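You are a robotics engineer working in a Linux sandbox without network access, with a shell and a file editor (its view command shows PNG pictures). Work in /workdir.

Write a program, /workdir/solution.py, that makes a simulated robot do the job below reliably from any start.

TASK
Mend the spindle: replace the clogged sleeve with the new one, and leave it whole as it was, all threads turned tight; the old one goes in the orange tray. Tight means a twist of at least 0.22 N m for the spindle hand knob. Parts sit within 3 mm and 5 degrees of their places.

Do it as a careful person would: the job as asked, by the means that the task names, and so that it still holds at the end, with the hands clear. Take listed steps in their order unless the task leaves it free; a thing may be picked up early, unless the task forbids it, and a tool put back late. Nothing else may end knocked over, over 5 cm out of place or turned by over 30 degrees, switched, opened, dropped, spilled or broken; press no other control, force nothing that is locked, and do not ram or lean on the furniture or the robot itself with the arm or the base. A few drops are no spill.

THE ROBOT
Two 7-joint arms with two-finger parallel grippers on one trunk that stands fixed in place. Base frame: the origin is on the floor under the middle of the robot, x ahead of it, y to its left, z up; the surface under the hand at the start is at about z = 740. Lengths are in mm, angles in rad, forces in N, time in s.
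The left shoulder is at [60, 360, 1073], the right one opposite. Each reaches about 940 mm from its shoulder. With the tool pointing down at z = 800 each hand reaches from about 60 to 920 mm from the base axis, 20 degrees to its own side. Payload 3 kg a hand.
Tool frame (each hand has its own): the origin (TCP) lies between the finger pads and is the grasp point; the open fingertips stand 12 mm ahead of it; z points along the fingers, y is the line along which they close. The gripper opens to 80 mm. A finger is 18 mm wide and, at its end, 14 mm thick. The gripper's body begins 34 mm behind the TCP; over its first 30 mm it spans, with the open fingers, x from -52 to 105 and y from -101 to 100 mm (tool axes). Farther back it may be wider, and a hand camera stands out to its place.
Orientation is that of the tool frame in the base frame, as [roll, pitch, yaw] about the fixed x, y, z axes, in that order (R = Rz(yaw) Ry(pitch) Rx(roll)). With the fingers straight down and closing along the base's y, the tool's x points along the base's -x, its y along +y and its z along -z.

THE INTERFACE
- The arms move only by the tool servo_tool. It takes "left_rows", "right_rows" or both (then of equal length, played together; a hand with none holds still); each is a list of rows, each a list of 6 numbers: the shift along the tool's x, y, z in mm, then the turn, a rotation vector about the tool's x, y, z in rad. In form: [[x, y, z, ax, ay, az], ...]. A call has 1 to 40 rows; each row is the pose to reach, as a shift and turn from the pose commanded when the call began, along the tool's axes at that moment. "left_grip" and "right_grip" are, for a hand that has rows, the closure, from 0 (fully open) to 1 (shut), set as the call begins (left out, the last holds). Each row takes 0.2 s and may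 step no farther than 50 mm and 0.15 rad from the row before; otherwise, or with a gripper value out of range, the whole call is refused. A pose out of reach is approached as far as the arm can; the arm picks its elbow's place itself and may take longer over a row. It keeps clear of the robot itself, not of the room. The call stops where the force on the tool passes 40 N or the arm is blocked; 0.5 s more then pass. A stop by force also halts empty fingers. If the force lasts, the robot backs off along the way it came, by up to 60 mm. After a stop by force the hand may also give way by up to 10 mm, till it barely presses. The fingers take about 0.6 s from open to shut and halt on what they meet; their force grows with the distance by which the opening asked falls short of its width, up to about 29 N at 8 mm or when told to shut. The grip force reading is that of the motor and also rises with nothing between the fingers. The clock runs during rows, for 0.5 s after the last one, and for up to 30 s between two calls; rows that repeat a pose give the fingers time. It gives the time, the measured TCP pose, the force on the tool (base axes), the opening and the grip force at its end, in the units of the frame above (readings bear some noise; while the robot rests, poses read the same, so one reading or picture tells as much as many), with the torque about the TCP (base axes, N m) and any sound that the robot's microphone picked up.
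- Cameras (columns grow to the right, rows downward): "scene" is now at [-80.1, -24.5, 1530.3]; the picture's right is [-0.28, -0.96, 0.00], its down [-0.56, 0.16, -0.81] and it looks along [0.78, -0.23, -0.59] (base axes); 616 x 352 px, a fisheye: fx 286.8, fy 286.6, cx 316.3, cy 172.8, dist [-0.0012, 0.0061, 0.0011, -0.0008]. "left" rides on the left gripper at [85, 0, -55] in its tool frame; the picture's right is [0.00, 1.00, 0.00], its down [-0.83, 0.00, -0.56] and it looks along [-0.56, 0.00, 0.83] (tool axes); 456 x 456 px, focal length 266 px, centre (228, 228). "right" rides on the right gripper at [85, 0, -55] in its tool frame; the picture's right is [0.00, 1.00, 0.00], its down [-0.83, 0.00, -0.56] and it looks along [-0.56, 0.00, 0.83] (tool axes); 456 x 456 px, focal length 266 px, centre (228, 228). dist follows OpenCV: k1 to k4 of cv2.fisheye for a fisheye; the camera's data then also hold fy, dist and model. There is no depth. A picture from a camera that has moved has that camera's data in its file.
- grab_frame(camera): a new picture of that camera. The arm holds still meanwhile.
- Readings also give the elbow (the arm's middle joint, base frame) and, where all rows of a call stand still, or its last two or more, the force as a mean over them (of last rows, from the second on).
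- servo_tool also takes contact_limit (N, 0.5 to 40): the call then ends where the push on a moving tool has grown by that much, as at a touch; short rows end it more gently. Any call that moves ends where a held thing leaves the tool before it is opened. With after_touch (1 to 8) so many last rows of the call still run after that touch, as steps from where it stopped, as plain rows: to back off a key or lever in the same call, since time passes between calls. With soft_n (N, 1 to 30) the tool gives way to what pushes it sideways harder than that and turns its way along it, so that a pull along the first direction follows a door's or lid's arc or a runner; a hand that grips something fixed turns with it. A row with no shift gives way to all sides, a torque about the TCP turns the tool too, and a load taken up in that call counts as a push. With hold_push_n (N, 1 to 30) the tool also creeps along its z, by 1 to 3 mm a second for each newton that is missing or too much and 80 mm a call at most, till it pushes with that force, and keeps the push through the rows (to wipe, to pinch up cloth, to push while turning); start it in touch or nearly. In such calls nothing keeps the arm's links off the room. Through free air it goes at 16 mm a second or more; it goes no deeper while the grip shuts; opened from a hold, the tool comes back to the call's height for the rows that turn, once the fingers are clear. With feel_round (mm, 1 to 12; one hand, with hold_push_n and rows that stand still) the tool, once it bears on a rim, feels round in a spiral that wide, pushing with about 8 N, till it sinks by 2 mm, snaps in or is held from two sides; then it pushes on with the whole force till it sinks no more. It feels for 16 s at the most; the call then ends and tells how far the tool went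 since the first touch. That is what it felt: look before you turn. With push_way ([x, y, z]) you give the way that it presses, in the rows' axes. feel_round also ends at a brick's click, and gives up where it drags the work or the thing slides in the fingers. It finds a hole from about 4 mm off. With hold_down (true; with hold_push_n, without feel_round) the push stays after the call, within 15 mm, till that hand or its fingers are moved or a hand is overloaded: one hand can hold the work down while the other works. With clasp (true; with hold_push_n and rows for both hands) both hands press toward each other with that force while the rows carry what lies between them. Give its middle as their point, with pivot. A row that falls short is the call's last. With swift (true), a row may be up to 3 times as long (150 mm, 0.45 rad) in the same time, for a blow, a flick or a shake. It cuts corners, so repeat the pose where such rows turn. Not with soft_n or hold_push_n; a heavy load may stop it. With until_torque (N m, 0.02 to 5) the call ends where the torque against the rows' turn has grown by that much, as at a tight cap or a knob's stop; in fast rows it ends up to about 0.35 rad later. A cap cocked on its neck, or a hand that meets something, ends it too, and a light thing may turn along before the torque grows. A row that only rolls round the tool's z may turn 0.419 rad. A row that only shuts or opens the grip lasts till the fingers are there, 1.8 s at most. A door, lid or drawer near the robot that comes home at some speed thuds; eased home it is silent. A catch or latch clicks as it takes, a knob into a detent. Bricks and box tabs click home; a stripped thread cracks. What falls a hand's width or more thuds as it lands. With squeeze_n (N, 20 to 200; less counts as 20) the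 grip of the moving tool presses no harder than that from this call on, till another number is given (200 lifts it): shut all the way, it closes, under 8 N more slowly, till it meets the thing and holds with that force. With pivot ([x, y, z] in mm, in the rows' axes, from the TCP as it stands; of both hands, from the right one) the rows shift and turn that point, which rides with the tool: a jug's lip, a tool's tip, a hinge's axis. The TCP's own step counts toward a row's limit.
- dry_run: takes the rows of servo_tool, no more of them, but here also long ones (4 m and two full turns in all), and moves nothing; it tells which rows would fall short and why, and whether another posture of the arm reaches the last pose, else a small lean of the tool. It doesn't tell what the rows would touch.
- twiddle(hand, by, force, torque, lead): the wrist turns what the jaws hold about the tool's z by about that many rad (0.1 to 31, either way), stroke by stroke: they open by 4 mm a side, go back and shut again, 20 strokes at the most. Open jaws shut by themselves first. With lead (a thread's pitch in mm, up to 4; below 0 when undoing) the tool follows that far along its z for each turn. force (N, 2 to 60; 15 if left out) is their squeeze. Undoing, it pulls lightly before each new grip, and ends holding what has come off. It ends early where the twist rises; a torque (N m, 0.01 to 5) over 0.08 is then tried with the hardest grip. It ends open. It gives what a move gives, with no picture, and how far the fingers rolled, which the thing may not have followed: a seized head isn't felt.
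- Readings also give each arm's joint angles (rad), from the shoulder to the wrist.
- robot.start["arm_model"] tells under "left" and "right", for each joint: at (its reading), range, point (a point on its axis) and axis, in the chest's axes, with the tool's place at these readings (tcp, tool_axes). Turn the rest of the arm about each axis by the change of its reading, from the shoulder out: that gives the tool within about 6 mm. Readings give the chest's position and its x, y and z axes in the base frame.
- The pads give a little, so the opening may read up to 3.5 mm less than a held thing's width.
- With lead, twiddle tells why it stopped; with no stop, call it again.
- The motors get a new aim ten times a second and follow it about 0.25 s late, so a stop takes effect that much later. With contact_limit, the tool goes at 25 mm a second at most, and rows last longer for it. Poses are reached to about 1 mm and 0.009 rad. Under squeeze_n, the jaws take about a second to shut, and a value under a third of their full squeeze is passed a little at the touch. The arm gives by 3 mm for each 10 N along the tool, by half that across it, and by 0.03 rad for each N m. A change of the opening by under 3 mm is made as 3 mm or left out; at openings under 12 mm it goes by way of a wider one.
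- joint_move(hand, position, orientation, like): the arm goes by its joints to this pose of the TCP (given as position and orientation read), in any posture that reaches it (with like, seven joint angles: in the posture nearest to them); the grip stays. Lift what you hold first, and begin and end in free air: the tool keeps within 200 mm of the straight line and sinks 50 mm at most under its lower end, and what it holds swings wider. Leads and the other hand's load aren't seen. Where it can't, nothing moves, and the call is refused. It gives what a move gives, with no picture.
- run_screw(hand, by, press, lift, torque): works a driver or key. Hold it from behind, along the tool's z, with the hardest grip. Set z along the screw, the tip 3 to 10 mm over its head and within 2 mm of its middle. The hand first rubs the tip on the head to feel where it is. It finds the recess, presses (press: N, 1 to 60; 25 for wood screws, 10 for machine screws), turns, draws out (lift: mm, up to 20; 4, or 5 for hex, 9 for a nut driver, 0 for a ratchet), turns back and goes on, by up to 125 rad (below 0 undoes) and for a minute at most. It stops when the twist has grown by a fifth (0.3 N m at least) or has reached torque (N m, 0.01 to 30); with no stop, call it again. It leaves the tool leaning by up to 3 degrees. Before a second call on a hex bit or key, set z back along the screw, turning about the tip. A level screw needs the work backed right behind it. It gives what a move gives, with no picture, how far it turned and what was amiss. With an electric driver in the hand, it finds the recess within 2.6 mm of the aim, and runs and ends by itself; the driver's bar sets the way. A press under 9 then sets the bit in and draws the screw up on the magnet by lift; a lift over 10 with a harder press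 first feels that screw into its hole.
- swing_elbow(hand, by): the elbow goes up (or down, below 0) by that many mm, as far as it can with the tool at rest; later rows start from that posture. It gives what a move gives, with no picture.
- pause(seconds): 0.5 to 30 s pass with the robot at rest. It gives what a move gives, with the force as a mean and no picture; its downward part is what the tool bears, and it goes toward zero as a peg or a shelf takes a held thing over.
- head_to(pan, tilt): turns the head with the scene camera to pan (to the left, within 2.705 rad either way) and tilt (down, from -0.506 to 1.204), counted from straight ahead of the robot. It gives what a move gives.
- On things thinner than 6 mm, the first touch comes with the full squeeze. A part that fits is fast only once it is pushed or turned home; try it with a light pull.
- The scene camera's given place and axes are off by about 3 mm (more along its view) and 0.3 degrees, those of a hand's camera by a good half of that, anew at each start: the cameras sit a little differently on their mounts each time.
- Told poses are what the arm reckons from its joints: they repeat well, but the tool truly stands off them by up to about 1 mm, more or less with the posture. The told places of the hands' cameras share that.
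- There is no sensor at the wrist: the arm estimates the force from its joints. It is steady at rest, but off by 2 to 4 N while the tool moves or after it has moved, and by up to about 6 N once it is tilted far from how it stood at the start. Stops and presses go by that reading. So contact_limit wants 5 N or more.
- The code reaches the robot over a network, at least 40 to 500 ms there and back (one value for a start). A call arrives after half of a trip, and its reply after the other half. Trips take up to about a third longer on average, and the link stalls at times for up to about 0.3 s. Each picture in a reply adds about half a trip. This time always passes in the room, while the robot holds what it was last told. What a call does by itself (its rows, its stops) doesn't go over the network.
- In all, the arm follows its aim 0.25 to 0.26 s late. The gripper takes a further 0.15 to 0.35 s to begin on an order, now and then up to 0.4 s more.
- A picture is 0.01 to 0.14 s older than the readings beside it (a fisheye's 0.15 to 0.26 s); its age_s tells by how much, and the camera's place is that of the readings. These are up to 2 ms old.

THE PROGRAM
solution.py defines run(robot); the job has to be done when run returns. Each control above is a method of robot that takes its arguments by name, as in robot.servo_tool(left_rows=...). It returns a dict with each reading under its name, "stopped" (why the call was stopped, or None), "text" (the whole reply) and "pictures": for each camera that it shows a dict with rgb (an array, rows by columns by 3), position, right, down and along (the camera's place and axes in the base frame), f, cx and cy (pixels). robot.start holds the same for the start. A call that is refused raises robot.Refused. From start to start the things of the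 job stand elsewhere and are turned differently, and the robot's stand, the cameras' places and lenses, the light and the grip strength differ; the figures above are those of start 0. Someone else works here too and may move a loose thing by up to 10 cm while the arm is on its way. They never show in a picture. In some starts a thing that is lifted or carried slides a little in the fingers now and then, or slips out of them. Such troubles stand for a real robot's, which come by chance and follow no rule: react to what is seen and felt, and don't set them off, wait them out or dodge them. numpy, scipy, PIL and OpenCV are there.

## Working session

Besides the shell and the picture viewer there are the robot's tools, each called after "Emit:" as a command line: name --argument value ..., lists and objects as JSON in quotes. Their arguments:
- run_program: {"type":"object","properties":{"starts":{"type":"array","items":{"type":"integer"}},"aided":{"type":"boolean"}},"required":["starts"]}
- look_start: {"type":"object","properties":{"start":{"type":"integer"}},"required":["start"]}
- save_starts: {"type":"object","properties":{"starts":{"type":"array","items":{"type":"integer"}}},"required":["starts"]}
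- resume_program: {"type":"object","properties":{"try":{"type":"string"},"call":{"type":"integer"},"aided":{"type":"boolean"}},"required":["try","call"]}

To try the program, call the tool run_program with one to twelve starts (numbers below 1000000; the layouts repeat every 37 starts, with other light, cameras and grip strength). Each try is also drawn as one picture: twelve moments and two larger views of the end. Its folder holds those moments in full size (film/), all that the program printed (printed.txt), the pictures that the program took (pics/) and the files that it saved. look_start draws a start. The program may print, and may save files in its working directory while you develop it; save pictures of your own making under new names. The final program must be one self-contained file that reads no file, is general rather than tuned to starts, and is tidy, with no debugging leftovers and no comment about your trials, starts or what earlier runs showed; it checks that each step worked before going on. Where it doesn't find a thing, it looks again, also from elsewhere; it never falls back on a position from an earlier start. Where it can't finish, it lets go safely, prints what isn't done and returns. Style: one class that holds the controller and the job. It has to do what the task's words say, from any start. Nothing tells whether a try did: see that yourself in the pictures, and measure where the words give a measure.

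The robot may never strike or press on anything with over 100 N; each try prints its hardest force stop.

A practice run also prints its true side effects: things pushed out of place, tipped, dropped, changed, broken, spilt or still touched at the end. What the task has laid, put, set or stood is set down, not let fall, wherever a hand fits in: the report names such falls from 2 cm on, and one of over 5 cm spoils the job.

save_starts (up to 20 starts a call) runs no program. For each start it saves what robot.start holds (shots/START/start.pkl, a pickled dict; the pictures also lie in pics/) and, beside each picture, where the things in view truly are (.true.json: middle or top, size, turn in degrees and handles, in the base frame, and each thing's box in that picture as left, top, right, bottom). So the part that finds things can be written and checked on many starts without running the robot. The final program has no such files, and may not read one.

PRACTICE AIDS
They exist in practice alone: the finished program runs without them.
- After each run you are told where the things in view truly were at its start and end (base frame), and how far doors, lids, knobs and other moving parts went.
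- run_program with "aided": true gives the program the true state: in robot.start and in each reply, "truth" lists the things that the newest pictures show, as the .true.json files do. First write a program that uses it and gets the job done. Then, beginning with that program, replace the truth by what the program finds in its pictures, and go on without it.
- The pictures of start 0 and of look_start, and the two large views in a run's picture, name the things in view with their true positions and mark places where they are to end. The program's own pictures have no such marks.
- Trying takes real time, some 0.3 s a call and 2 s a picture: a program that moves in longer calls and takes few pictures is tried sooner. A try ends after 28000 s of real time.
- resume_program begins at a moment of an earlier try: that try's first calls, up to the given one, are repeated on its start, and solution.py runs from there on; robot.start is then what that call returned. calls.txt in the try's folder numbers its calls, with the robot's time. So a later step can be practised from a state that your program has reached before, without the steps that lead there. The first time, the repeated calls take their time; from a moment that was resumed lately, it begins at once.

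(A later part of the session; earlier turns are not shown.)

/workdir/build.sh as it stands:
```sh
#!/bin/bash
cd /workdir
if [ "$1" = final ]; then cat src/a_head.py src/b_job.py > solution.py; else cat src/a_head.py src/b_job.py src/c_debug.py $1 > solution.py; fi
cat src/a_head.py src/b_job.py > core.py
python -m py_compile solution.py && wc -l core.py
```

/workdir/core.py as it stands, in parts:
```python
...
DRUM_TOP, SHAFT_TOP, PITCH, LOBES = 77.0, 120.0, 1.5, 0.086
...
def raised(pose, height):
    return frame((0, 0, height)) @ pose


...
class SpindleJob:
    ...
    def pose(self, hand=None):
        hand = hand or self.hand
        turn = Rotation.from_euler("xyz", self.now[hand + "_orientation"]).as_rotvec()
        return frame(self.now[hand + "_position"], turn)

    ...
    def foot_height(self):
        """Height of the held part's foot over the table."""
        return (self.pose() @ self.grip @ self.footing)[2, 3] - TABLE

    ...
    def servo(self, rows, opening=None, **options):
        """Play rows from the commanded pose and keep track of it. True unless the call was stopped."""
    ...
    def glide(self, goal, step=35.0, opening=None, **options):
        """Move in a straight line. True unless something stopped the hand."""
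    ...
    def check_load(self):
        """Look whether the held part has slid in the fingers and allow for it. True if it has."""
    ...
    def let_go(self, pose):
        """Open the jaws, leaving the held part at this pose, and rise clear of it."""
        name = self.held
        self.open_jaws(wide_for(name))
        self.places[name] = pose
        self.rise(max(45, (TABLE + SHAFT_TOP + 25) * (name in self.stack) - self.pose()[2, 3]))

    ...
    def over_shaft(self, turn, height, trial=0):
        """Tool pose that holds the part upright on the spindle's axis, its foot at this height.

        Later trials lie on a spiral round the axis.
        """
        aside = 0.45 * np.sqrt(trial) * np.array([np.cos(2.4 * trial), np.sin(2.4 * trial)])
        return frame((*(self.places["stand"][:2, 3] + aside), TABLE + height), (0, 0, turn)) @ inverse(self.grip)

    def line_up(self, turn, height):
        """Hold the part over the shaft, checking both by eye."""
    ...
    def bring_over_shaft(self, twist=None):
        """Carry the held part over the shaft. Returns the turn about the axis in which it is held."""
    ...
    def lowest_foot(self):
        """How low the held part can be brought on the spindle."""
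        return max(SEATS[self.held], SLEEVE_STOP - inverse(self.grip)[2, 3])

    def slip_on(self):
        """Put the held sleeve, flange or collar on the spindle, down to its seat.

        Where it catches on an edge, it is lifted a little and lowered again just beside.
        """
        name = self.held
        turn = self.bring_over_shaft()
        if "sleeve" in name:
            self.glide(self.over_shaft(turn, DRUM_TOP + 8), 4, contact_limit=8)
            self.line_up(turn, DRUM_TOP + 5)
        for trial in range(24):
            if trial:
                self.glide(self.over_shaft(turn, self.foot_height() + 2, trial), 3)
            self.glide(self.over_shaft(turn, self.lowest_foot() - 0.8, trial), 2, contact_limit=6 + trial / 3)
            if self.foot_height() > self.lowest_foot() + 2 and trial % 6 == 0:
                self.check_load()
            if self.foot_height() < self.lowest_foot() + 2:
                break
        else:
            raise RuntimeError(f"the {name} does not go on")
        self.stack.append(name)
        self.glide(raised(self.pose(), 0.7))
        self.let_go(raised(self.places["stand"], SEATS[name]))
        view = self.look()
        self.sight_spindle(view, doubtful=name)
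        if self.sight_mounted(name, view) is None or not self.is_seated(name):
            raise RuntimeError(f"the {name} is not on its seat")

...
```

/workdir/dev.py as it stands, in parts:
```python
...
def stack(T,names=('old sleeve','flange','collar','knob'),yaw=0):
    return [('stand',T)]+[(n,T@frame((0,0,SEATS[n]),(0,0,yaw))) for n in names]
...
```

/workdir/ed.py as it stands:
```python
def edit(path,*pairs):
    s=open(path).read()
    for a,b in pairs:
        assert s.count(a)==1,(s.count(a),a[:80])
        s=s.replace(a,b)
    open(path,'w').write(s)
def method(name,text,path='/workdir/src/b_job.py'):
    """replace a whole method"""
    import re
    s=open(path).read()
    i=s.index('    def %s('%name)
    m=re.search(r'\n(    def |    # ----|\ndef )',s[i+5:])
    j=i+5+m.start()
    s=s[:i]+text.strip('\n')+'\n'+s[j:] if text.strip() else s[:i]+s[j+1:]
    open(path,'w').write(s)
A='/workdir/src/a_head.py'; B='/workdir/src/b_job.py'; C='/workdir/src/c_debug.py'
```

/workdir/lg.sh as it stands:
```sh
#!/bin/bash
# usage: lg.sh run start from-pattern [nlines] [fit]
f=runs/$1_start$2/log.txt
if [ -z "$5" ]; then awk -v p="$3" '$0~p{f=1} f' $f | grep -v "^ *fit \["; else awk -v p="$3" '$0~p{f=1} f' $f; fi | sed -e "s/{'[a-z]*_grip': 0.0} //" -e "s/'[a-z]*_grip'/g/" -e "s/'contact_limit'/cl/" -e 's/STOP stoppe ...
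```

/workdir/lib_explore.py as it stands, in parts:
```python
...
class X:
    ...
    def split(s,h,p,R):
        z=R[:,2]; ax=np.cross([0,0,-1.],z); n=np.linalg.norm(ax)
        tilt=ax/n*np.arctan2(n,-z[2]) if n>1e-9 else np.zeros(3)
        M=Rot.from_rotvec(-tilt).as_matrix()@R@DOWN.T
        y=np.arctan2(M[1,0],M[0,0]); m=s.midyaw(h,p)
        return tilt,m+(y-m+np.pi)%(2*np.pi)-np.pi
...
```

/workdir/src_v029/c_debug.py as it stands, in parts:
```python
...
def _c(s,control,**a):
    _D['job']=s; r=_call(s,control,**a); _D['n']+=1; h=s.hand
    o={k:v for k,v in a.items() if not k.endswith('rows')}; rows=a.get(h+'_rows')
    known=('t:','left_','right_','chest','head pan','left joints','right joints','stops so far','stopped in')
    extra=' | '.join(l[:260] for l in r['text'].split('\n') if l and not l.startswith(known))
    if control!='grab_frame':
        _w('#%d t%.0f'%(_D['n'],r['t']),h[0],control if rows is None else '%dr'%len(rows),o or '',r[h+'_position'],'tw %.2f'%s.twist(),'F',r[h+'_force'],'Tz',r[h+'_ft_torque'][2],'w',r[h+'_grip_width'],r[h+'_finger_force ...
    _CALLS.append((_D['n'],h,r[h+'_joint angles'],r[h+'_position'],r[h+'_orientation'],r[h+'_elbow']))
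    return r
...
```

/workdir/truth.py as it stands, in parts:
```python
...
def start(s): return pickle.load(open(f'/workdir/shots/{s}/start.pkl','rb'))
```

```bash
cd /workdir && grep -h XX runs/031_start*/log.txt | sed 's/^ *//' | cut -c1-420
```

```text
XX collar r 1.5 h [11.3 -0.6] F [0.5 1.2 1.6] t 12 slid False moved 0.3  || 
XX collar r 1.5 h [25.2 -0.7] F [0.7 1.  0.9] t 12 slid False moved 0.3  || 
XX collar r 2.0 h [25.  -0.7] F [0.6 1.  1.7] t 13 slid False moved 0.3  || 
XX collar r 2.0 h [25.  -0.8] F [0.6 0.4 3.3] t 13 slid False moved 0.2  || 
XX collar r 2.5 h [25.9 11.7  0.1] F [0.5 2.5 1.9] t 14 slid False moved 0.2  ||  || 
XX collar r 2.5 h [25.7  0. ] F [-0.1  0.2  2.6] t 12 slid False moved 0.1  || 
XX collar r 1.2 h [25.5  0. ] F [-1.1  0.5  2.2] t 12 slid False moved 0.1  || 
XX collar r 1.2 h [11.5 -0.2] F [-0.4  0.2  1.1] t 13 slid False moved 0.1  || 
XX collar r 3.0 h [25.4 -0.3] F [0.2 1.9 0.7] t 11 slid False moved 0.3  || 
XX collar r 3.0 h [25.4 -0.3] F [0.4 0.9 2.9] t 13 slid False moved 0.2  || 
XX flange r 1.5 h [26.5 -0.4] F [ 0.  -0.7  2.2] t 15 slid False moved 0.1  || 
XX flange r 1.5 h [26.3 26.2 -0.6] F [0.5 1.5 1.9] t 22 slid False moved 0.1  ||  || 
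XX flange r 2.0 h [40.2 25.8 -1.1] F [1.7 1.7 2.6] t 20 slid True moved 0.3  ||  || 
XX flange r 2.0 h [40.9  0.3] F [1.7 1.7 2.2] t 13 slid False moved 0.1  || 
XX flange r 2.5 h [41.   0.2] F [1.1 3.2 2.2] t 12 slid False moved 0.1  || 
XX flange r 2.5 h [41.1  0.2] F [1.4 1.5 0.7] t 16 slid False moved 0.4  || 
XX flange r 1.2 h [40.8  0.1] F [0.8 1.4 2.8] t 11 slid False moved 0.1  || 
XX flange r 1.2 h [40.9  0.2] F [0.4 2.1 3. ] t 15 slid False moved 0.1  || 
XX flange r 3.0 h [41.   0.1] F [1.3 0.2 2.8] t 13 slid False moved 0.4  || 
XX flange r 3.0 h [40.9  0.2] F [1.5 0.6 1.8] t 14 slid False moved 0.3  || 
XX collar r 1.5 h [24.1 -0.4] F [-0.3  1.2  0.6] t 10 slid False moved 0.3  || 
XX collar r 1.5 h [25.5 -0.4] F [-0.9  0.5  1.4] t 11 slid False moved 0.3  || 
XX collar r 2.0 h [25.3 11.3 -0.7] F [-0.3  1.3  1. ] t 15 slid False moved 0.1  ||  || 
XX collar r 2.0 h [24.6 -0.7] F [-0.7 -0.9  1.4] t 13 slid False moved 0.1  || 
XX collar r 2.5 h [25.1 -0.8] F [-0.1 -0.2  0.1] t 12 slid False moved 0.1  || 
XX collar r 2.5 h [24.8 -0.7] F [-0.3  0.4  0.2] t 13 slid False moved 0.3  || 
XX collar r 1.2 h [11.8 -0.2] F [-0.8  0.1  0.8] t 10 slid False moved 0.2  || 
XX collar r 1.2 h [18.5 -0.1] F [-0.5 -0.3  0.5] t 11 slid False moved 0.1  || 
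XX collar r 3.0 h [25.6 -0.4] F [0.  0.3 1.1] t 10 slid False moved 0.1  || 
XX collar r 3.0 h [25.6 11.5 -0.2] F [0.7 0.2 1.5] t 17 slid False moved 0.2  ||  || 
XX flange r 1.5 h [41.2 27.6  0.7] F [-0.6 -0.3  0.8] t 18 slid False moved 0.0  ||  || 
XX flange r 1.5 h [13.7 -0.1] F [ 0.   0.8 -0.5] t 25 slid False moved 0.3  || 
XX flange r 2.0 h [40.7 -0.4] F [-0.4  0.9  1. ] t 11 slid False moved 0.2  || 
XX flange r 2.0 h [40.4 26.7 -0.1] F [ 0.  -0.2  0.7] t 18 slid False moved 0.2  ||  || 
XX flange r 2.5 h [40.2 -0.9] F [ 0.5 -0.2 -0.6] t 12 slid False moved 0.3  || 
XX flange r 2.5 h [41.   0.2] F [0.1 0.7 0. ] t 12 slid False moved 0.3  || 
XX flange r 1.2 h [41.2 26.8 -0.1] F [0.3 0.3 1.4] t 17 slid False moved 0.1  ||  || 
XX flange r 1.2 h [26.2 -0.1] F [ 0.3  0.  -1.4] t 26 slid False moved 0.2  || 
XX flange r 3.0 h [40.4 26.3 -0.4] F [0.1 0.1 0.8] t 17 slid False moved 0.1  ||  || 
XX flange r 3.0 h [40.6 26.1 -0.7] F [0.  0.9 0.7] t 17 slid True moved 0.2  ||  || 
```

```bash
cd /workdir && python - <<'E'
from ed import *
s=open(B).read()
i=s.index('    def slip_on(self):'); j=s.index('        self.stack.append(name)\n        self.glide(raised(self.pose(), 0.7))')
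s=s[:i]+'''    def is_down(self):
        """Whether the held part has come down that far, allowing for its having slid in the fingers."""
        if self.foot_height() > self.lowest_foot() + 2:
            self.check_load()
        return self.foot_height() < self.lowest_foot() + 2

    def lower_sleeve(self, turn):
        """Lower the sleeve over the drum; where it catches, lift it a little and try just beside."""
        self.glide(self.over_shaft(turn, DRUM_TOP + 8), 4, contact_limit=8)
        self.line_up(turn, DRUM_TOP + 5)
        for trial in range(24):
            if trial:
                self.glide(self.over_shaft(turn, self.foot_height() + 2, trial), 3)
            self.glide(self.over_shaft(turn, self.lowest_foot() - 0.8, trial), 2, contact_limit=6 + trial / 3)
            if self.is_down():
                return True
        return False

    def lower_ring(self, turn):
        """Lower the flange or the collar along the shaft, feeling round wherever it catches."""
        self.glide(self.over_shaft(turn, self.lowest_foot() - 0.8), 2, contact_limit=6)
        for _ in range(5):
            if self.is_down():
                return True
            self.servo([np.zeros(6)] * 2, hold_push_n=6, feel_round=4, push_way=(-self.pose()[2, :3]).tolist())
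            self.aims[self.hand] = self.pose()
        return self.is_down()

    def slip_on(self):
        """Put the held sleeve, flange or collar on the spindle, down to its seat."""
        name = self.held
        lower = self.lower_sleeve if "sleeve" in name else self.lower_ring
        if not lower(self.bring_over_shaft()):
            raise RuntimeError(f"the {name} does not go on")
'''+s[j:]
open(B,'w').write(s)
E
cat > t37.py <<'E'
import glob,collections
c=collections.Counter()
for f in sorted(glob.glob('runs/02[0-8]_start*/log.txt')+glob.glob('runs/030_start*/log.txt')):
    on=False
    for l in open(f):
        s=l.strip()
        if s.startswith('> start_thread'): on=True; n=0
        if on and s.startswith('> bring_over_shaft'): n+=1
        if on and (s.startswith('> tighten') or s.startswith('! start_thread')):
            on=False; c[n,s[:60] if s[0]=='!' else '']+=1
            if n>1: print(f,n)
print(c)
E
python t37.py; cat runs/02[0-8]_start*/printed.txt runs/029_start*/printed.txt runs/030_start*/printed.txt | grep -E "Trouble|Stopp" | sort | uniq -c | sort -rn
```

```text
Counter({(1, ''): 45, (1, "! start_thread RuntimeError('the knob left the fingers')"): 2})
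     32 Trouble: the knob cannot be reached.
     11 Trouble: toppled knob.
     11 Trouble: the new sleeve is not where it was.
      9 Trouble: the old sleeve cannot be reached.
      9 Trouble: the new sleeve left the fingers.
      7 Trouble: toppled new sleeve.
      7 Trouble: toppled collar.
      7 Trouble: the knob left the fingers.
      4 Trouble: the flange left the fingers.
      4 Trouble: the flange is not where it was.
      4 Trouble: flipped flange.
      4 Stopping: the knob could not be dealt with. Not done: fasten knob, confirm scrapped old sleeve
      3 Trouble: the collar left the fingers.
      2 Trouble: the old sleeve left the fingers.
      2 Trouble: the collar is not where it was.
      2 Stopping: the old sleeve was not found. Not done: confirm scrapped old sleeve
      2 Stopping: the new sleeve was not found. Not done: remove knob, remove collar, remove flange, scrap old sleeve, mount new sleeve, mount flange, mount collar, fasten knob, confirm scrapped old sleeve
      1 Trouble: the old sleeve is not where it was.
      1 Trouble: the knob is not where it was.
      1 Trouble: the knob is not on the shaft.
      1 Trouble: the jaws did not get the flange.
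      1 Trouble: the collar does not go on.
      1 Trouble: the arm fell short.
      1 Stopping: the old sleeve could not be dealt with. Not done: scrap old sleeve, mount new sleeve, mount flange, mount collar, fasten knob, confirm scrapped old sleeve
      1 Stopping: the collar was not found. Not done: remove collar, remove flange, scrap old sleeve, mount new sleeve, mount flange, mount collar, fasten knob, confirm scrapped old sleeve
```

```bash
cd /workdir && sed -n 160,175p runs/029_start146/calls.txt; cat > solution.py <<'E'
def run(robot):
    print(robot.start["text"])
E
```

```text
160 239.5 s servo_tool
161 239.6 s grab_frame
162 241.0 s servo_tool
163 242.5 s servo_tool
164 242.6 s grab_frame
165 243.8 s servo_tool
166 245.6 s servo_tool
167 246.4 s servo_tool
168 248.5 s servo_tool
169 248.6 s grab_frame
170 250.6 s servo_tool
171 252.0 s pause
172 253.0 s servo_tool
173 254.4 s servo_tool
174 256.6 s servo_tool
175 256.7 s grab_frame
```

Emit:
resume_program --try "029_start146" --call 170 --aided true

```text
start 146: the program ran to its end; ended at 251 s after 0 calls; force stops 1, the hardest at 40 N; side effects: spindle stand is still touched; picture: runs/032_start146/film.png
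truly, at the start (base frame, mm): sanding spindle stand middle [693.0, 62.0, 800.0], turned 151.0 degrees; new sleeve middle [646.0, -187.0, 778.0], turned 160.0 degrees; top flange middle [693.0, 62.0, 827.0], turned 151.0 degrees; brass spacing collar middle [693.0, 62.0, 842.0], turned 151.0 degrees; spindle hand knob middle [693.0, 62.0, 863.0], turned 151.0 degrees; clogged sleeve middle [693.0, 62.0, 791.0], turned 151.0 degrees; scrap tray top [765.0, 326.0, 744.0], turned 77.0 degrees; spindle leaflet middle [432.0, 180.0, 873.0], turned 92.0 degrees; sleeve board middle [696.0, -185.0, 745.0], turned 86.0 degrees; blue cloth middle [377.0, 508.0, 759.0], its own corners [[423.0, 461.0, 741.0], [466.0, 532.0, 759.0], [284.0, 551.0, 741.0], [287.0, 407.0, 741.0]], 27% lying open; orange tray middle [765.0, 326.0, 757.0], turned 77.0 degrees
truly, at the end (base frame, mm): sanding spindle stand middle [693.0, 62.0, 800.0], turned 151.0 degrees; new sleeve middle [646.0, -187.0, 778.0], turned 160.0 degrees; top flange middle [693.0, 62.0, 827.0], turned 153.0 degrees; brass spacing collar middle [730.0, 182.0, 747.0], turned 119.0 degrees; spindle hand knob middle [649.0, 221.0, 753.0], turned -60.0 degrees; clogged sleeve middle [693.0, 62.0, 791.0], turned 151.0 degrees; scrap tray top [765.0, 326.0, 744.0], turned 77.0 degrees; sleeve board middle [696.0, -185.0, 745.0], turned 86.0 degrees; spindle leaflet middle [432.0, 180.0, 873.0], turned 92.0 degrees; orange tray middle [765.0, 326.0, 757.0], turned 77.0 degrees
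t: 250.6
left_position: [692.8, 61.4, 857.0]
left_orientation: [3.14, -0.002, 1.766]
left_force: [1.2, -1.2, 1.4]
left_ft_torque: [-0.06, -0.33, -0.26]
left_grip_width: 9.6
left_finger_force: 34.3
left_joint angles: [0.3, 0.724, 0.168, 1.578, -0.15, 0.85, -0.848]
left_elbow: [314.0, 267.0, 1256.0]
right_position: [400.0, -540.1, 1130.2]
right_orientation: [3.141, 0.004, -3.142]
right_force: [2.6, 0.0, 0.2]
right_ft_torque: [-0.22, 0.18, -0.18]
right_grip_width: 80.1
right_finger_force: 0.1
right_joint angles: [-0.354, -0.55, -0.113, 2.452, -0.061, 1.234, -0.431]
right_elbow: [-31.9, -336.0, 1385.1]
left joints allow a turn about the tool's z of: [3.142, -3.316]
chest position: [-0.0, -0.2, 1073.0]
chest axes: [[1.0, 0.0, 0.0], [0.0, 1.0, 0.0], [0.0, 0.0, 1.0]]
head pan, tilt: [0.0, 0.852]
stops so far: 1, the hardest at 40 N
stopped in row 6 (left hand): the held thing left the tool; the commanded pose is now the measured one
```

Emit:
resume_program --try "029_start146" --call 169 --aided true

```text
start 146: the program ran to its end; ended at 249 s after 0 calls; force stops 1, the hardest at 40 N; side effects: spindle flange is still touched; picture: runs/033_start146/film.png
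truly, at the start (base frame, mm): sanding spindle stand middle [693.0, 62.0, 800.0], turned 151.0 degrees; new sleeve middle [646.0, -187.0, 778.0], turned 160.0 degrees; top flange middle [693.0, 62.0, 827.0], turned 151.0 degrees; brass spacing collar middle [693.0, 62.0, 842.0], turned 151.0 degrees; spindle hand knob middle [693.0, 62.0, 863.0], turned 151.0 degrees; clogged sleeve middle [693.0, 62.0, 791.0], turned 151.0 degrees; scrap tray top [765.0, 326.0, 744.0], turned 77.0 degrees; spindle leaflet middle [432.0, 180.0, 873.0], turned 92.0 degrees; sleeve board middle [696.0, -185.0, 745.0], turned 86.0 degrees; blue cloth middle [377.0, 508.0, 759.0], its own corners [[423.0, 461.0, 741.0], [466.0, 532.0, 759.0], [284.0, 551.0, 741.0], [287.0, 407.0, 741.0]], 27% lying open; orange tray middle [765.0, 326.0, 757.0], turned 77.0 degrees
truly, at the end (base frame, mm): sanding spindle stand middle [693.0, 62.0, 800.0], turned 151.0 degrees; new sleeve middle [646.0, -187.0, 778.0], turned 160.0 degrees; top flange middle [693.0, 62.0, 827.0], turned 151.0 degrees; brass spacing collar middle [730.0, 182.0, 747.0], turned 119.0 degrees; spindle hand knob middle [649.0, 221.0, 753.0], turned -60.0 degrees; clogged sleeve middle [693.0, 62.0, 791.0], turned 151.0 degrees; scrap tray top [765.0, 326.0, 744.0], turned 77.0 degrees; sleeve board middle [696.0, -185.0, 745.0], turned 86.0 degrees; spindle leaflet middle [432.0, 180.0, 873.0], turned 92.0 degrees; orange tray middle [765.0, 326.0, 757.0], turned 77.0 degrees
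taken
```

```bash
cd /workdir && ./build.sh && grep -n "def lower_ring" solution.py && grep -h -E "w (8|9|10)\.[0-9] " runs/02[0-8]_start*/log.txt runs/030_start*/log.txt | grep STOP | cut -c1-200 | head
```

```text
1727 core.py
1447:    def lower_ring(self, turn):
```

```bash
cd /workdir && paste <(awk '{printf "%s %s %s d=%.1f\n",$1,$2,$4,$2-p; p=$2}' runs/029_start146/calls.txt | head -170) <(awk '{printf "%s %s d=%.1f\n",$2,$4,$2-p; p=$2}' runs/030_start146/calls.txt | head -170) | sed 's/servo_tool/s/g; s/grab_frame/g/g' | column -c 200 | head -60; grep -n -B3 -A3 swing_elbow runs/030_start146/log.txt | cut -c1-200 | head -20
```

```text
76-  < view_spindle view
77-  > view_spindle 190 -2.30 
78-    > travel T[695.2  61.9 930. ][ 0.  0. -1.] 
79:      #34 t58 l swing_elbow {'hand': 'left', 'by': 24.42398213486058} [695.4, 62.0, 929.8] tw -0.80 F [0.5, -0.7, 2.0] Tz -0.1 w 80.1 0.1  
80-      #35 t61 l 12r {'left_grip': 0.0} [695.5, 62.4, 929.8] tw -2.30 F [0.4, -0.3, 1.6] Tz -0.17 w 80.1 0.0  
81-    #36 look left  stand e[ 2.2 -0.1  0. ] tilt0 yaw151.0; old sleeve e[ 2.2 -0.1  0.5] tilt0 yaw151.0; new sleeve e[-16.    2.  -10.5] tilt0 yaw160.0; flange e[ 2.2 -0.1 -0.4] tilt0 yaw151.0; coll
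82-  < view_spindle viewbash: column: command not found
```

```bash
cd /workdir && python - <<'E'
def rd(f):
    L=[l.split() for l in open(f)]; t=[0]+[float(l[1]) for l in L]
    return ['%s%.1f'%(l[3][0] if l[3]!='swing_elbow' else 'E',b-a) for l,a,b in zip(L,t,t[1:])]
a,b=rd('runs/029_start146/calls.txt'),rd('runs/030_start146/calls.txt')
for i in range(0,170,17):
    print('%3d'%(i+1),' '.join('%-5s'%x for x in a[i:i+17])); print('   ',' '.join('%-5s'%x for x in b[i:i+17]))
E
awk '/> remove knob/{f=1} /> remove collar/{f=0} f' runs/030_start146/log.txt | sed 's/^ *//' | grep -E "^#[0-9]* t" | sed "s/'left_grip'/g/" | cut -c1-140 | head -75
```

```text
  1 s1.3  s0.9  s2.0  s0.8  s1.0  s3.2  s2.6  g0.0  s4.7  s1.4  g0.1  s4.7  s1.4  s2.5  g0.1  s4.7  s1.4 
    s1.3  s1.0  s1.9  s0.8  s1.0  s3.2  s2.6  g0.1  s4.7  s1.3  g0.1  s4.7  s1.4  s2.6  g0.1  s4.6  s1.4 
 18 g0.1  s4.6  s1.4  h1.1  g0.1  s4.7  g0.0  s1.1  g0.1  s1.0  g0.1  s3.0  g0.1  s4.7  s1.2  g0.1  E1.3 
    g0.1  s4.7  s1.4  h1.1  g0.1  s4.8  g0.0  s1.1  g0.1  s1.0  g0.1  s3.1  g0.1  s4.7  s1.3  g0.1  E1.3 
 35 s3.0  g0.1  s0.8  g0.1  s4.7  s1.2  g0.1  s2.2  s3.7  s3.0  g0.1  s1.2  g0.1  s4.4  s4.5  g0.1  s2.4 
    s3.0  g0.1  s0.9  g0.0  s4.8  s1.2  g0.1  s2.1  s3.6  s3.8  g0.0  s2.1  g0.0  s5.2  s3.8  g0.1  s1.6 
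 52 s1.7  s0.8  s0.8  s0.8  s1.7  g0.0  s1.7  s1.8  g0.1  s1.1  s0.8  s0.8  s1.7  s1.2  s2.7  s1.2  s2.4 
    s1.8  s0.7  s0.8  s0.8  s1.7  g0.1  s1.3  s1.7  g0.1  s1.2  s1.7  s1.2  s2.8  s1.1  s2.4  s1.2  s3.5 
 69 s1.2  s3.4  g0.1  s1.1  s0.8  s1.7  s3.4  s1.1  s3.4  g0.1  s1.1  s1.2  s3.4  s1.2  s3.4  g0.0  s1.2 
    g0.1  s1.2  s1.7  s3.4  s1.2  s3.3  g0.1  s1.1  s1.9  s3.4  s1.2  s3.5  g0.1  s1.1  s1.9  s3.4  s1.8 
 86 s0.7  s0.8  s0.8  s1.9  s3.5  s1.2  s3.3  g0.1  s1.2  s1.7  s3.4  s0.7  s0.8  s1.0  s1.2  s3.4  g0.1 
    s3.4  g0.1  s1.1  s0.8  s0.8  s0.8  s1.3  s3.4  s0.8  s0.8  s1.0  s1.2  s3.3  g0.1  s1.2  s0.8  s0.8 
103 s1.1  s0.8  s1.2  s3.3  s0.8  s0.8  s1.2  s3.4  g0.0  s1.1  s0.8  s0.8  s0.8  s0.9  s1.7  s3.4  s0.8 
    s0.8  s0.8  s1.8  s4.2  s0.8  s0.7  s2.8  s3.4  g0.1  s1.2  s1.8  s3.4  s0.8  s0.8  s1.0  s1.8  s3.5 
120 s0.8  s0.9  s2.1  s3.4  g0.0  s1.1  s0.8  s1.9  s3.4  s0.8  s1.2  g0.0  s1.6  s2.0  s1.8  g0.0  g0.2 
    g0.1  s1.2  s1.7  s3.4  s0.8  s1.2  g0.0  s1.6  s2.0  s1.9  g0.1  g0.1  s1.7  s2.0  s1.0  s1.3  g0.1 
137 s1.4  s2.0  s1.6  s1.4  g0.1  s1.2  s3.5  g0.1  s1.2  s1.8  s0.8  s1.2  g0.1  s2.2  g0.1  s2.2  s1.5 
    s1.8  s3.5  g0.1  s1.7  s1.8  s0.8  s1.2  g0.1  s2.2  g0.1  s2.3  s1.8  s1.9  g0.1  g0.1  s1.5  s2.0 
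154 s1.8  g0.1  g0.2  s1.4  s2.0  s1.2  s1.4  g0.1  s1.4  s1.5  g0.1  s1.2  s1.8  s0.8  s2.1  g0.1  s2.0 
    s1.2  s1.4  g0.1  s1.4  s1.6  g0.1  s1.8  s1.8  s0.8  s0.8  s0.8  s0.7  s1.2  g0.1  s2.9  g0.0  s2.4 
#48 t85 r 13r {'right_grip': 0.0} [400.9, -539.7, 1130.3] tw -0.30 F [-0.2, -0.5, -0.4] Tz -0.11 w 80.1 0.0  
#49 t89 l 16r {g: 0.0} [692.7, 60.9, 900.8] tw 0.20 F [0.0, -0.8, 2.0] Tz -0.18 w 80.1 0.1  
#51 t90 l 1r {g: 0.24} [692.8, 61.7, 896.3] tw 0.19 F [0.9, -0.3, 1.2] Tz -0.05 w 61.1 0.1  
#52 t92 l 6r {'contact_limit': 9} [693.2, 61.7, 871.0] tw 0.19 F [0.1, 0.4, 1.9] Tz -0.05 w 61.1 0.1  
#53 t93 l 1r  [693.2, 61.7, 871.2] tw 0.19 F [0.3, 0.4, 1.9] Tz -0.07 w 61.1 0.0  
#54 t94 l 1r  [693.1, 60.9, 871.3] tw 0.20 F [0.1, -0.2, 1.1] Tz -0.06 w 61.1 0.0  
#55 t94 l 1r  [693.2, 60.8, 871.5] tw 0.20 F [0.7, -0.8, 1.6] Tz -0.16 w 61.1 0.1  
#56 t96 l 1r {'squeeze_n': 200, g: 1.0} [693.2, 60.9, 871.4] tw 0.20 F [0.5, -0.9, 2.6] Tz -0.24 w 36.7 34.1  
#58 t98 l 1r {g: 0.24} [693.2, 60.9, 871.4] tw 0.20 F [0.8, -1.0, 1.7] Tz -0.16 w 60.6 0.2  
#59 t99 l 6r  [693.0, 61.6, 871.3] tw -1.90 F [0.7, -0.7, 1.3] Tz -0.05 w 60.6 0.1  
#61 t100 l 1r  [693.0, 61.5, 871.4] tw -1.89 F [0.5, -0.6, 0.6] Tz -0.12 w 60.6 0.0  
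#62 t102 l 1r {'squeeze_n': 200, g: 1.0} [693.0, 61.4, 871.4] tw -1.89 F [2.0, -3.7, 0.7] Tz -0.1 w 36.7 34.1  
#63 t103 l 3r  [693.0, 61.4, 871.4] tw -1.89 F [-6.8, 4.5, 18.0] Tz -0.17 w 36.7 33.6  
#64 t106 l 11r  [693.1, 61.2, 871.5] tw -0.85 F [-5.5, 3.1, 16.9] Tz -0.16 w 36.7 33.7  
#65 t107 l 3r  [693.0, 61.2, 871.5] tw -0.85 F [0.2, -0.5, 2.2] Tz -0.14 w 36.7 34.0  
#66 t110 l 9r  [692.9, 61.2, 871.8] tw 2.65 F [0.8, -0.5, -1.3] Tz -0.1 w 36.7 33.8  
#67 t111 l 1r {g: 0.24} [693.1, 61.1, 872.1] tw 2.65 F [0.4, -0.5, 1.2] Tz -0.07 w 60.6 0.1  
#68 t114 l 14r  [693.6, 61.7, 872.0] tw -2.59 F [0.2, -0.8, 1.6] Tz -0.01 w 60.6 0.0  
#70 t116 l 1r  [693.5, 61.4, 872.3] tw -2.59 F [0.5, -0.2, 1.1] Tz -0.09 w 60.6 0.1  
#71 t117 l 1r {'squeeze_n': 200, g: 1.0} [693.3, 61.0, 872.1] tw -2.59 F [0.6, 0.4, 0.6] Tz -0.13 w 36.7 33.1  
#72 t121 l 14r  [692.9, 61.1, 872.9] tw 2.65 F [0.9, -0.6, -2.5] Tz -0.14 w 36.7 33.8  
#73 t122 l 1r {g: 0.24} [693.1, 60.9, 873.9] tw 2.65 F [0.4, 0.0, 1.2] Tz -0.32 w 60.6 0.0  
#74 t125 l 14r  [693.3, 61.0, 873.7] tw -2.59 F [0.1, -1.1, 0.7] Tz -0.06 w 60.6 0.0  
#76 t126 l 1r  [693.2, 60.8, 873.9] tw -2.58 F [0.1, -0.8, 1.1] Tz 0.02 w 60.6 0.1  
#77 t128 l 1r {'squeeze_n': 200, g: 1.0} [693.3, 61.0, 873.9] tw -2.58 F [0.5, -1.0, 0.7] Tz -0.05 w 36.7 33.2  
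#78 t132 l 14r  [692.7, 60.8, 874.6] tw 2.66 F [0.1, 0.1, -0.5] Tz -0.08 w 36.7 33.9  
#79 t133 l 1r {g: 0.24} [693.0, 60.9, 875.1] tw 2.66 F [0.7, 0.1, 1.3] Tz -0.26 w 60.6 0.0  
#80 t136 l 14r  [693.0, 61.2, 875.0] tw -2.59 F [-0.1, -0.4, 0.7] Tz -0.12 w 60.6 0.1  
#82 t138 l 1r  [693.4, 61.5, 875.2] tw -2.58 F [0.6, -0.3, 1.5] Tz -0.18 w 60.6 0.1  
#83 t140 l 1r {'squeeze_n': 200, g: 1.0} [693.3, 61.2, 875.3] tw -2.58 F [0.7, -0.5, 1.4] Tz -0.09 w 36.7 33.4  
#84 t143 l 14r  [692.8, 61.4, 876.2] tw 2.65 F [-3.0, 0.5, 0.6] Tz -0.1 w 36.7 34.0  
#85 t145 l 1r {g: 0.24} [692.8, 61.4, 876.3] tw 2.65 F [1.3, -0.7, 1.1] Tz -0.08 w 60.6 0.1  
#86 t148 l 14r  [693.6, 61.8, 876.2] tw -2.60 F [0.2, -1.4, 1.5] Tz -0.13 w 60.6 0.1  
#88 t149 l 1r  [693.4, 61.5, 876.7] tw -2.59 F [1.0, -1.3, 1.1] Tz -0.22 w 60.6 0.0  
#89 t150 l 1r  [693.4, 61.5, 876.6] tw -2.58 F [0.6, -1.4, 1.7] Tz -0.12 w 60.6 0.1  
#90 t151 l 1r  [693.6, 60.6, 876.9] tw -2.58 F [0.3, -0.6, 0.9] Tz -0.09 w 60.6 0.1  
#91 t152 l 1r  [693.1, 60.7, 876.7] tw -2.58 F [0.4, 0.1, 1.8] Tz -0.06 w 60.6 0.1  
#92 t153 l 1r {'squeeze_n': 200, g: 1.0} [693.3, 61.3, 876.7] tw -2.59 F [1.0, 0.4, 1.3] Tz -0.08 w 36.7 34.0  
#93 t156 l 14r  [692.8, 60.9, 877.4] tw 2.65 F [0.6, -0.5, 1.8] Tz -0.15 w 36.7 34.2  
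#94 t157 l 1r  [692.8, 60.9, 877.4] tw 2.65 F [2.0, -1.3, -5.2] Tz -0.13 w 36.7 34.0  
#95 t158 l 1r  [692.8, 60.9, 877.4] tw 2.65 F [1.5, -1.2, -9.1] Tz -0.14 w 36.7 34.2  
#96 t159 l 2r  [692.8, 60.9, 877.4] tw 2.65 F [-1.7, 0.4, -0.9] Tz -0.15 w 36.7 33.8  
#97 t160 l 1r {g: 0.24} [692.9, 60.8, 877.6] tw 2.65 F [1.0, -0.8, 1.1] Tz -0.28 w 60.6 0.2  
#98 t164 l 14r  [692.6, 60.4, 877.8] tw -2.59 F [0.4, -0.8, 1.3] Tz -0.02 w 60.6 0.1  
#100 t165 l 1r  [692.7, 60.6, 877.7] tw -2.58 F [0.5, -0.9, 0.9] Tz -0.02 w 60.6 0.1  
#101 t166 l 1r  [692.7, 60.6, 877.8] tw -2.58 F [0.6, -0.9, 1.0] Tz 0.0 w 60.6 0.1  
#102 t166 l 1r  [693.7, 61.5, 877.5] tw -2.59 F [0.5, -0.4, 1.2] Tz -0.07 w 60.6 0.0  
#103 t167 l 1r  [693.5, 61.2, 876.7] tw -2.59 F [1.1, -0.4, 1.6] Tz -0.03 w 60.6 0.0  
#104 t168 l 1r  [693.5, 61.4, 877.5] tw -2.59 F [1.3, -0.4, 2.1] Tz -0.13 w 60.6 0.1  
#105 t170 l 1r {'squeeze_n': 200, g: 1.0} [693.4, 61.1, 877.5] tw -2.59 F [0.7, -0.5, 1.9] Tz -0.15 w 36.7 34.4  
#106 t174 l 14r  [692.9, 61.2, 878.3] tw 2.65 F [1.6, -1.4, -1.6] Tz -0.06 w 36.7 34.5  
#107 t175 l 1r  [692.9, 61.2, 878.3] tw 2.65 F [1.9, -1.6, -6.7] Tz -0.08 w 36.7 34.1  
#108 t176 l 1r  [692.9, 61.2, 878.3] tw 2.65 F [0.0, -0.7, -3.3] Tz -0.07 w 36.7 34.0  
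#109 t178 l 1r {g: 0.24} [693.0, 61.1, 877.4] tw 2.65 F [0.7, -0.4, 1.2] Tz -0.16 w 60.6 0.1  
#110 t182 l 14r  [693.5, 61.3, 878.6] tw -2.59 F [1.0, 0.1, 1.9] Tz -0.15 w 60.6 0.0  
#112 t183 l 1r  [693.5, 61.0, 878.5] tw -2.59 F [0.8, -0.5, 2.1] Tz -0.19 w 60.6 0.1  
#113 t185 l 1r {'squeeze_n': 200, g: 1.0} [693.5, 61.1, 878.5] tw -2.59 F [1.1, -0.3, 2.1] Tz -0.18 w 36.7 33.7  
#114 t188 l 14r  [692.8, 61.0, 879.6] tw 2.65 F [0.1, -0.9, -0.5] Tz -0.1 w 36.7 33.5  
#115 t189 l 1r  [692.8, 61.0, 879.6] tw 2.65 F [1.3, -1.6, -5.3] Tz -0.06 w 36.7 33.9  
#116 t190 l 1r  [692.8, 61.0, 879.6] tw 2.65 F [1.0, -1.5, -8.9] Tz -0.05 w 36.7 33.9  
#117 t191 l 2r  [692.8, 61.0, 879.6] tw 2.65 F [-1.1, -0.5, -2.9] Tz -0.04 w 36.7 33.8  
#118 t193 l 1r {g: 0.24} [692.8, 61.0, 879.7] tw 2.65 F [0.3, -0.8, 1.8] Tz -0.1 w 60.6 0.1  
#119 t196 l 14r  [693.0, 61.4, 879.9] tw -2.59 F [0.7, -0.9, 1.2] Tz -0.09 w 60.6 0.1  
#121 t198 l 1r  [693.0, 61.4, 880.1] tw -2.59 F [0.3, -0.7, 1.3] Tz -0.08 w 60.6 0.0  
#122 t199 l 1r {'squeeze_n': 200, g: 1.0} [692.9, 61.2, 880.1] tw -2.58 F [1.1, -0.6, 1.2] Tz -0.08 w 36.7 33.9  
#123 t203 l 14r  [693.1, 61.8, 880.8] tw 2.65 F [0.0, -1.7, 0.7] Tz -0.12 w 36.7 33.9  
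#124 t203 l 1r  [693.4, 62.1, 883.9] tw 2.64 F [0.5, 0.0, 0.7] Tz -0.11 w 36.7 34.2  
#125 t205 l 3r  [693.3, 61.8, 894.2] tw 2.64 F [0.1, -1.3, 1.4] Tz -0.04 w 36.7 33.9  
#127 t206 l 2r  [692.7, 61.8, 919.7] tw 2.64 F [0.8, 0.1, 0.4] Tz -0.11 w 36.7 33.9  
#128 t208 l 7r  [649.8, 220.1, 919.6] tw 1.54 F [0.4, -0.3, 1.4] Tz -0.08 w 36.7 34.2  
#129 t210 l 6r  [650.1, 220.7, 792.4] tw 1.54 F [0.5, -0.7, 0.9] Tz -0.13 w 36.7 33.8  
#132 t212 l 4r {'contact_limit': 8} [649.8, 220.2, 774.3] tw 1.54 F [1.1, -1.1, 1.4] Tz -0.17 w 36.7 33.6  
#133 t214 l 7r {'contact_limit': 6} [650.0, 220.2, 761.9] tw 1.54 F [-0.5, -1.4, 3.6] Tz 0.02 w 36.7 34.2  
#134 t215 l 1r {g: 0.24} [650.3, 220.4, 760.8] tw 1.54 F [-0.6, -1.1, 1.8] Tz -0.11 w 60.6 0.1  
#135 t216 l 4r  [649.9, 220.4, 806.2] tw 1.54 F [-0.4, -2.2, 1.1] Tz -0.06 w 60.6 0.0  
```

```bash
cd /workdir && sed -i "s/,'stops so far','stopped in')/,'stopped in')/" src/c_debug.py && cat runs/029_start146/solution.py src/c_debug.py > solution.py && python -m py_compile solution.py && echo ok
```

```text
ok
```

Emit:
run_program --starts '[146]' --aided true

```text
start 146: the program ran to its end; ended at 722 s after 501 calls; force stops 1, the hardest at 40 N; side effects: none; picture: runs/034_start146/film.png
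truly, at the start (base frame, mm): sanding spindle stand middle [693.0, 62.0, 800.0], turned 151.0 degrees; new sleeve middle [646.0, -187.0, 778.0], turned 160.0 degrees; top flange middle [693.0, 62.0, 827.0], turned 151.0 degrees; brass spacing collar middle [693.0, 62.0, 842.0], turned 151.0 degrees; spindle hand knob middle [693.0, 62.0, 863.0], turned 151.0 degrees; clogged sleeve middle [693.0, 62.0, 791.0], turned 151.0 degrees; scrap tray top [765.0, 326.0, 744.0], turned 77.0 degrees; spindle leaflet middle [432.0, 180.0, 873.0], turned 92.0 degrees; sleeve board middle [696.0, -185.0, 745.0], turned 86.0 degrees; blue cloth middle [377.0, 508.0, 759.0], its own corners [[423.0, 461.0, 741.0], [466.0, 532.0, 759.0], [284.0, 551.0, 741.0], [287.0, 407.0, 741.0]], 27% lying open; orange tray middle [765.0, 326.0, 757.0], turned 77.0 degrees
truly, at the end (base frame, mm): sanding spindle stand middle [693.0, 62.0, 800.0], turned 151.0 degrees; new sleeve middle [693.0, 62.0, 791.0], turned -35.0 degrees; top flange middle [693.0, 62.0, 827.0], turned -179.0 degrees; spindle hand knob middle [693.0, 62.0, 863.0], turned -34.0 degrees; clogged sleeve middle [770.0, 331.0, 771.0], turned 170.0 degrees; scrap tray top [765.0, 326.0, 744.0], turned 77.0 degrees; blue cloth middle [377.0, 508.0, 759.0], its own corners [[423.0, 461.0, 741.0], [466.0, 532.0, 759.0], [284.0, 551.0, 741.0], [287.0, 407.0, 741.0]], 27% lying open
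Trouble: the collar left the fingers.
Trouble: the flange left the fingers.
Trouble: the flange left the fingers.
The new sleeve is on, the knob is tight and the old sleeve is in the tray.
cpu 30
```

```bash
cd /workdir && ./build.sh; d=$(ls -d runs/*_start146 | tail -1); echo $d; grep -n -m1 -B14 -A3 "the hardest" $d/log.txt | sed 's/  */ /g' | cut -c1-330
```

```text
1727 core.py
runs/034_start146
491- #194 t300 l 2r [692.2, 61.6, 914.7] tw -0.15 F [0.1, -0.6, 0.3] Tz -0.2 w 27.3 34.3 
492- #195 t302 l 6r [739.2, 189.9, 914.9] tw -0.89 F [0.4, -1.5, 0.7] Tz -0.12 w 27.3 34.2 
493- #196 t304 l 6r [740.1, 190.1, 788.6] tw -0.89 F [1.7, -0.7, 1.1] Tz 0.01 w 27.3 34.4 
494- #197 look left stand e[-0.3 -1.1 0. ] tilt0 yaw151.0; flange e[ 0.1 -0.9 0.2] tilt0 yaw120.0;
495- > set_down T[740. 190. 740.][0. 0. 1.] 
496- > check_load 
497- #198 look left stand e[-0.3 -1.1 0. ] tilt0 yaw151.0; flange e[ 0.1 -0.9 0.2] tilt0 yaw120.0;
498- > sight_load view 
499- fit ['flange'] q 0.68 [ 0.02 -0.05 -0.68 0.01 0. -0. ] 
500- < sight_load (0.82,T[-0. -0. 18.6][-0. 0. -1.])
501- < check_load False
502- #199 t306 l 4r {'contact_limit': 8} [739.7, 190.0, 770.1] tw -0.89 F [0.3, -1.0, 0.2] Tz -0.2 w 27.3 33.3 
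503- #200 t308 l 7r {'contact_limit': 6} [740.2, 190.2, 758.2] tw -0.89 F [-0.8, -0.7, 4.9] Tz -0.2 w 27.3 34.1 
504- > let_go T[740. 190. 740.][0. 0. 1.] 
505: #201 t309 l 1r {'left_grip': 0.36250000000000004} [738.6, 190.1, 757.1] tw -0.89 F [-0.1, -1.5, 1.1] Tz -0.12 w 51.5 0.1 STOP stopped in row 1 (left hand): the force on the tool passed its limit at 40 N (the readings are from after the stop); the stops so far: 1, the hardest at 40 N
506- #202 t310 l 4r [739.4, 190.3, 801.2] tw -0.89 F [0.1, -0.3, 0.7] Tz -0.21 w 51.5 0.0 stops so far: 1, the hardest at 40 N
507- #203 look left stand e[-0.3 -1.1 0. ] tilt0 yaw151.0; flange e[-3. 0. 0.6] tilt0 yaw120.0;
508- > sight_part flange view 
```

```bash
cd /workdir && python - <<'E'
from ed import *
edit(B,('''        """Open the jaws, leaving the held part at this pose, and rise clear of it."""
        name = self.held
''','''        """Ease off and open the jaws, leaving the held part at this pose, and rise clear of it."""
        name = self.held
        self.glide(raised(self.pose(), 0.7))
'''),("""        self.stack.append(name)
        self.glide(raised(self.pose(), 0.7))
""","""        self.stack.append(name)
"""))
E
./build.sh; W=150 ./lg.sh 030 139 "> mount new" 400 | grep -E "left the|^> (take|put_aside|recover|slip_on|locate)|^! (mount)" | head -40
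```

```text
1727 core.py
> take right new sleeve [13 holds] 
> put_aside left [1 holds] 
#213 t378 r 9r  [561.1, -162.8, 818.5] tw 0.14 F [1.2, 1.2, -0.8] Tz 0.05 w 46.2 0.0 STOP stopped in row 6 (right hand): the held thing left the tool;
! travel RuntimeError('the new sleeve left the fingers')
! put_aside RuntimeError('the new sleeve left the fingers')
! fetch RuntimeError('the new sleeve left the fingers')
! mount RuntimeError('the new sleeve left the fingers')
> recover new sleeve 
> locate new sleeve [ 564.62 -161.39  798.18] 
> locate new sleeve [ 620. -145.  740.] 
> take right new sleeve [13 holds] 
> put_aside left [1 holds] 
#253 t456 r 6r  [521.2, -166.3, 818.3] tw 0.04 F [1.4, 1.0, 0.9] Tz 0.12 w 46.4 0.0 STOP stopped in row 6 (right hand): the held thing left the tool; 
! travel RuntimeError('the new sleeve left the fingers')
! put_aside RuntimeError('the new sleeve left the fingers')
! fetch RuntimeError('the new sleeve left the fingers')
! mount RuntimeError('the new sleeve left the fingers')
> recover new sleeve 
> locate new sleeve [ 521.75 -167.71  797.46] 
> locate new sleeve [ 570. -175.  740.] 
> take right new sleeve [13 holds] 
> put_aside left [1 holds] 
> take left new sleeve [1 holds] 
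! mount RuntimeError('the new sleeve is not where it was')
> recover new sleeve 
> locate new sleeve [ 499.37 -174.45  767.5 ] 
> locate new sleeve [ 445. -145.  740.] 
> take left new sleeve [1 holds] 
> slip_on 
#329 t593 l 13r  [437.7, -126.5, 952.4] tw -1.28 F [1.6, -3.3, -2.5] Tz 0.14 w 45.9 0.1 STOP stopped in row 6 (left hand): the held thing left the too
! travel RuntimeError('the new sleeve left the fingers')
! bring_over_shaft RuntimeError('the new sleeve left the fingers')
! slip_on RuntimeError('the new sleeve left the fingers')
! mount RuntimeError('the new sleeve left the fingers')
> recover new sleeve 
> locate new sleeve [ 437.19 -125.99  923.6 ] 
> take left new sleeve [1 holds] 
> slip_on 
```

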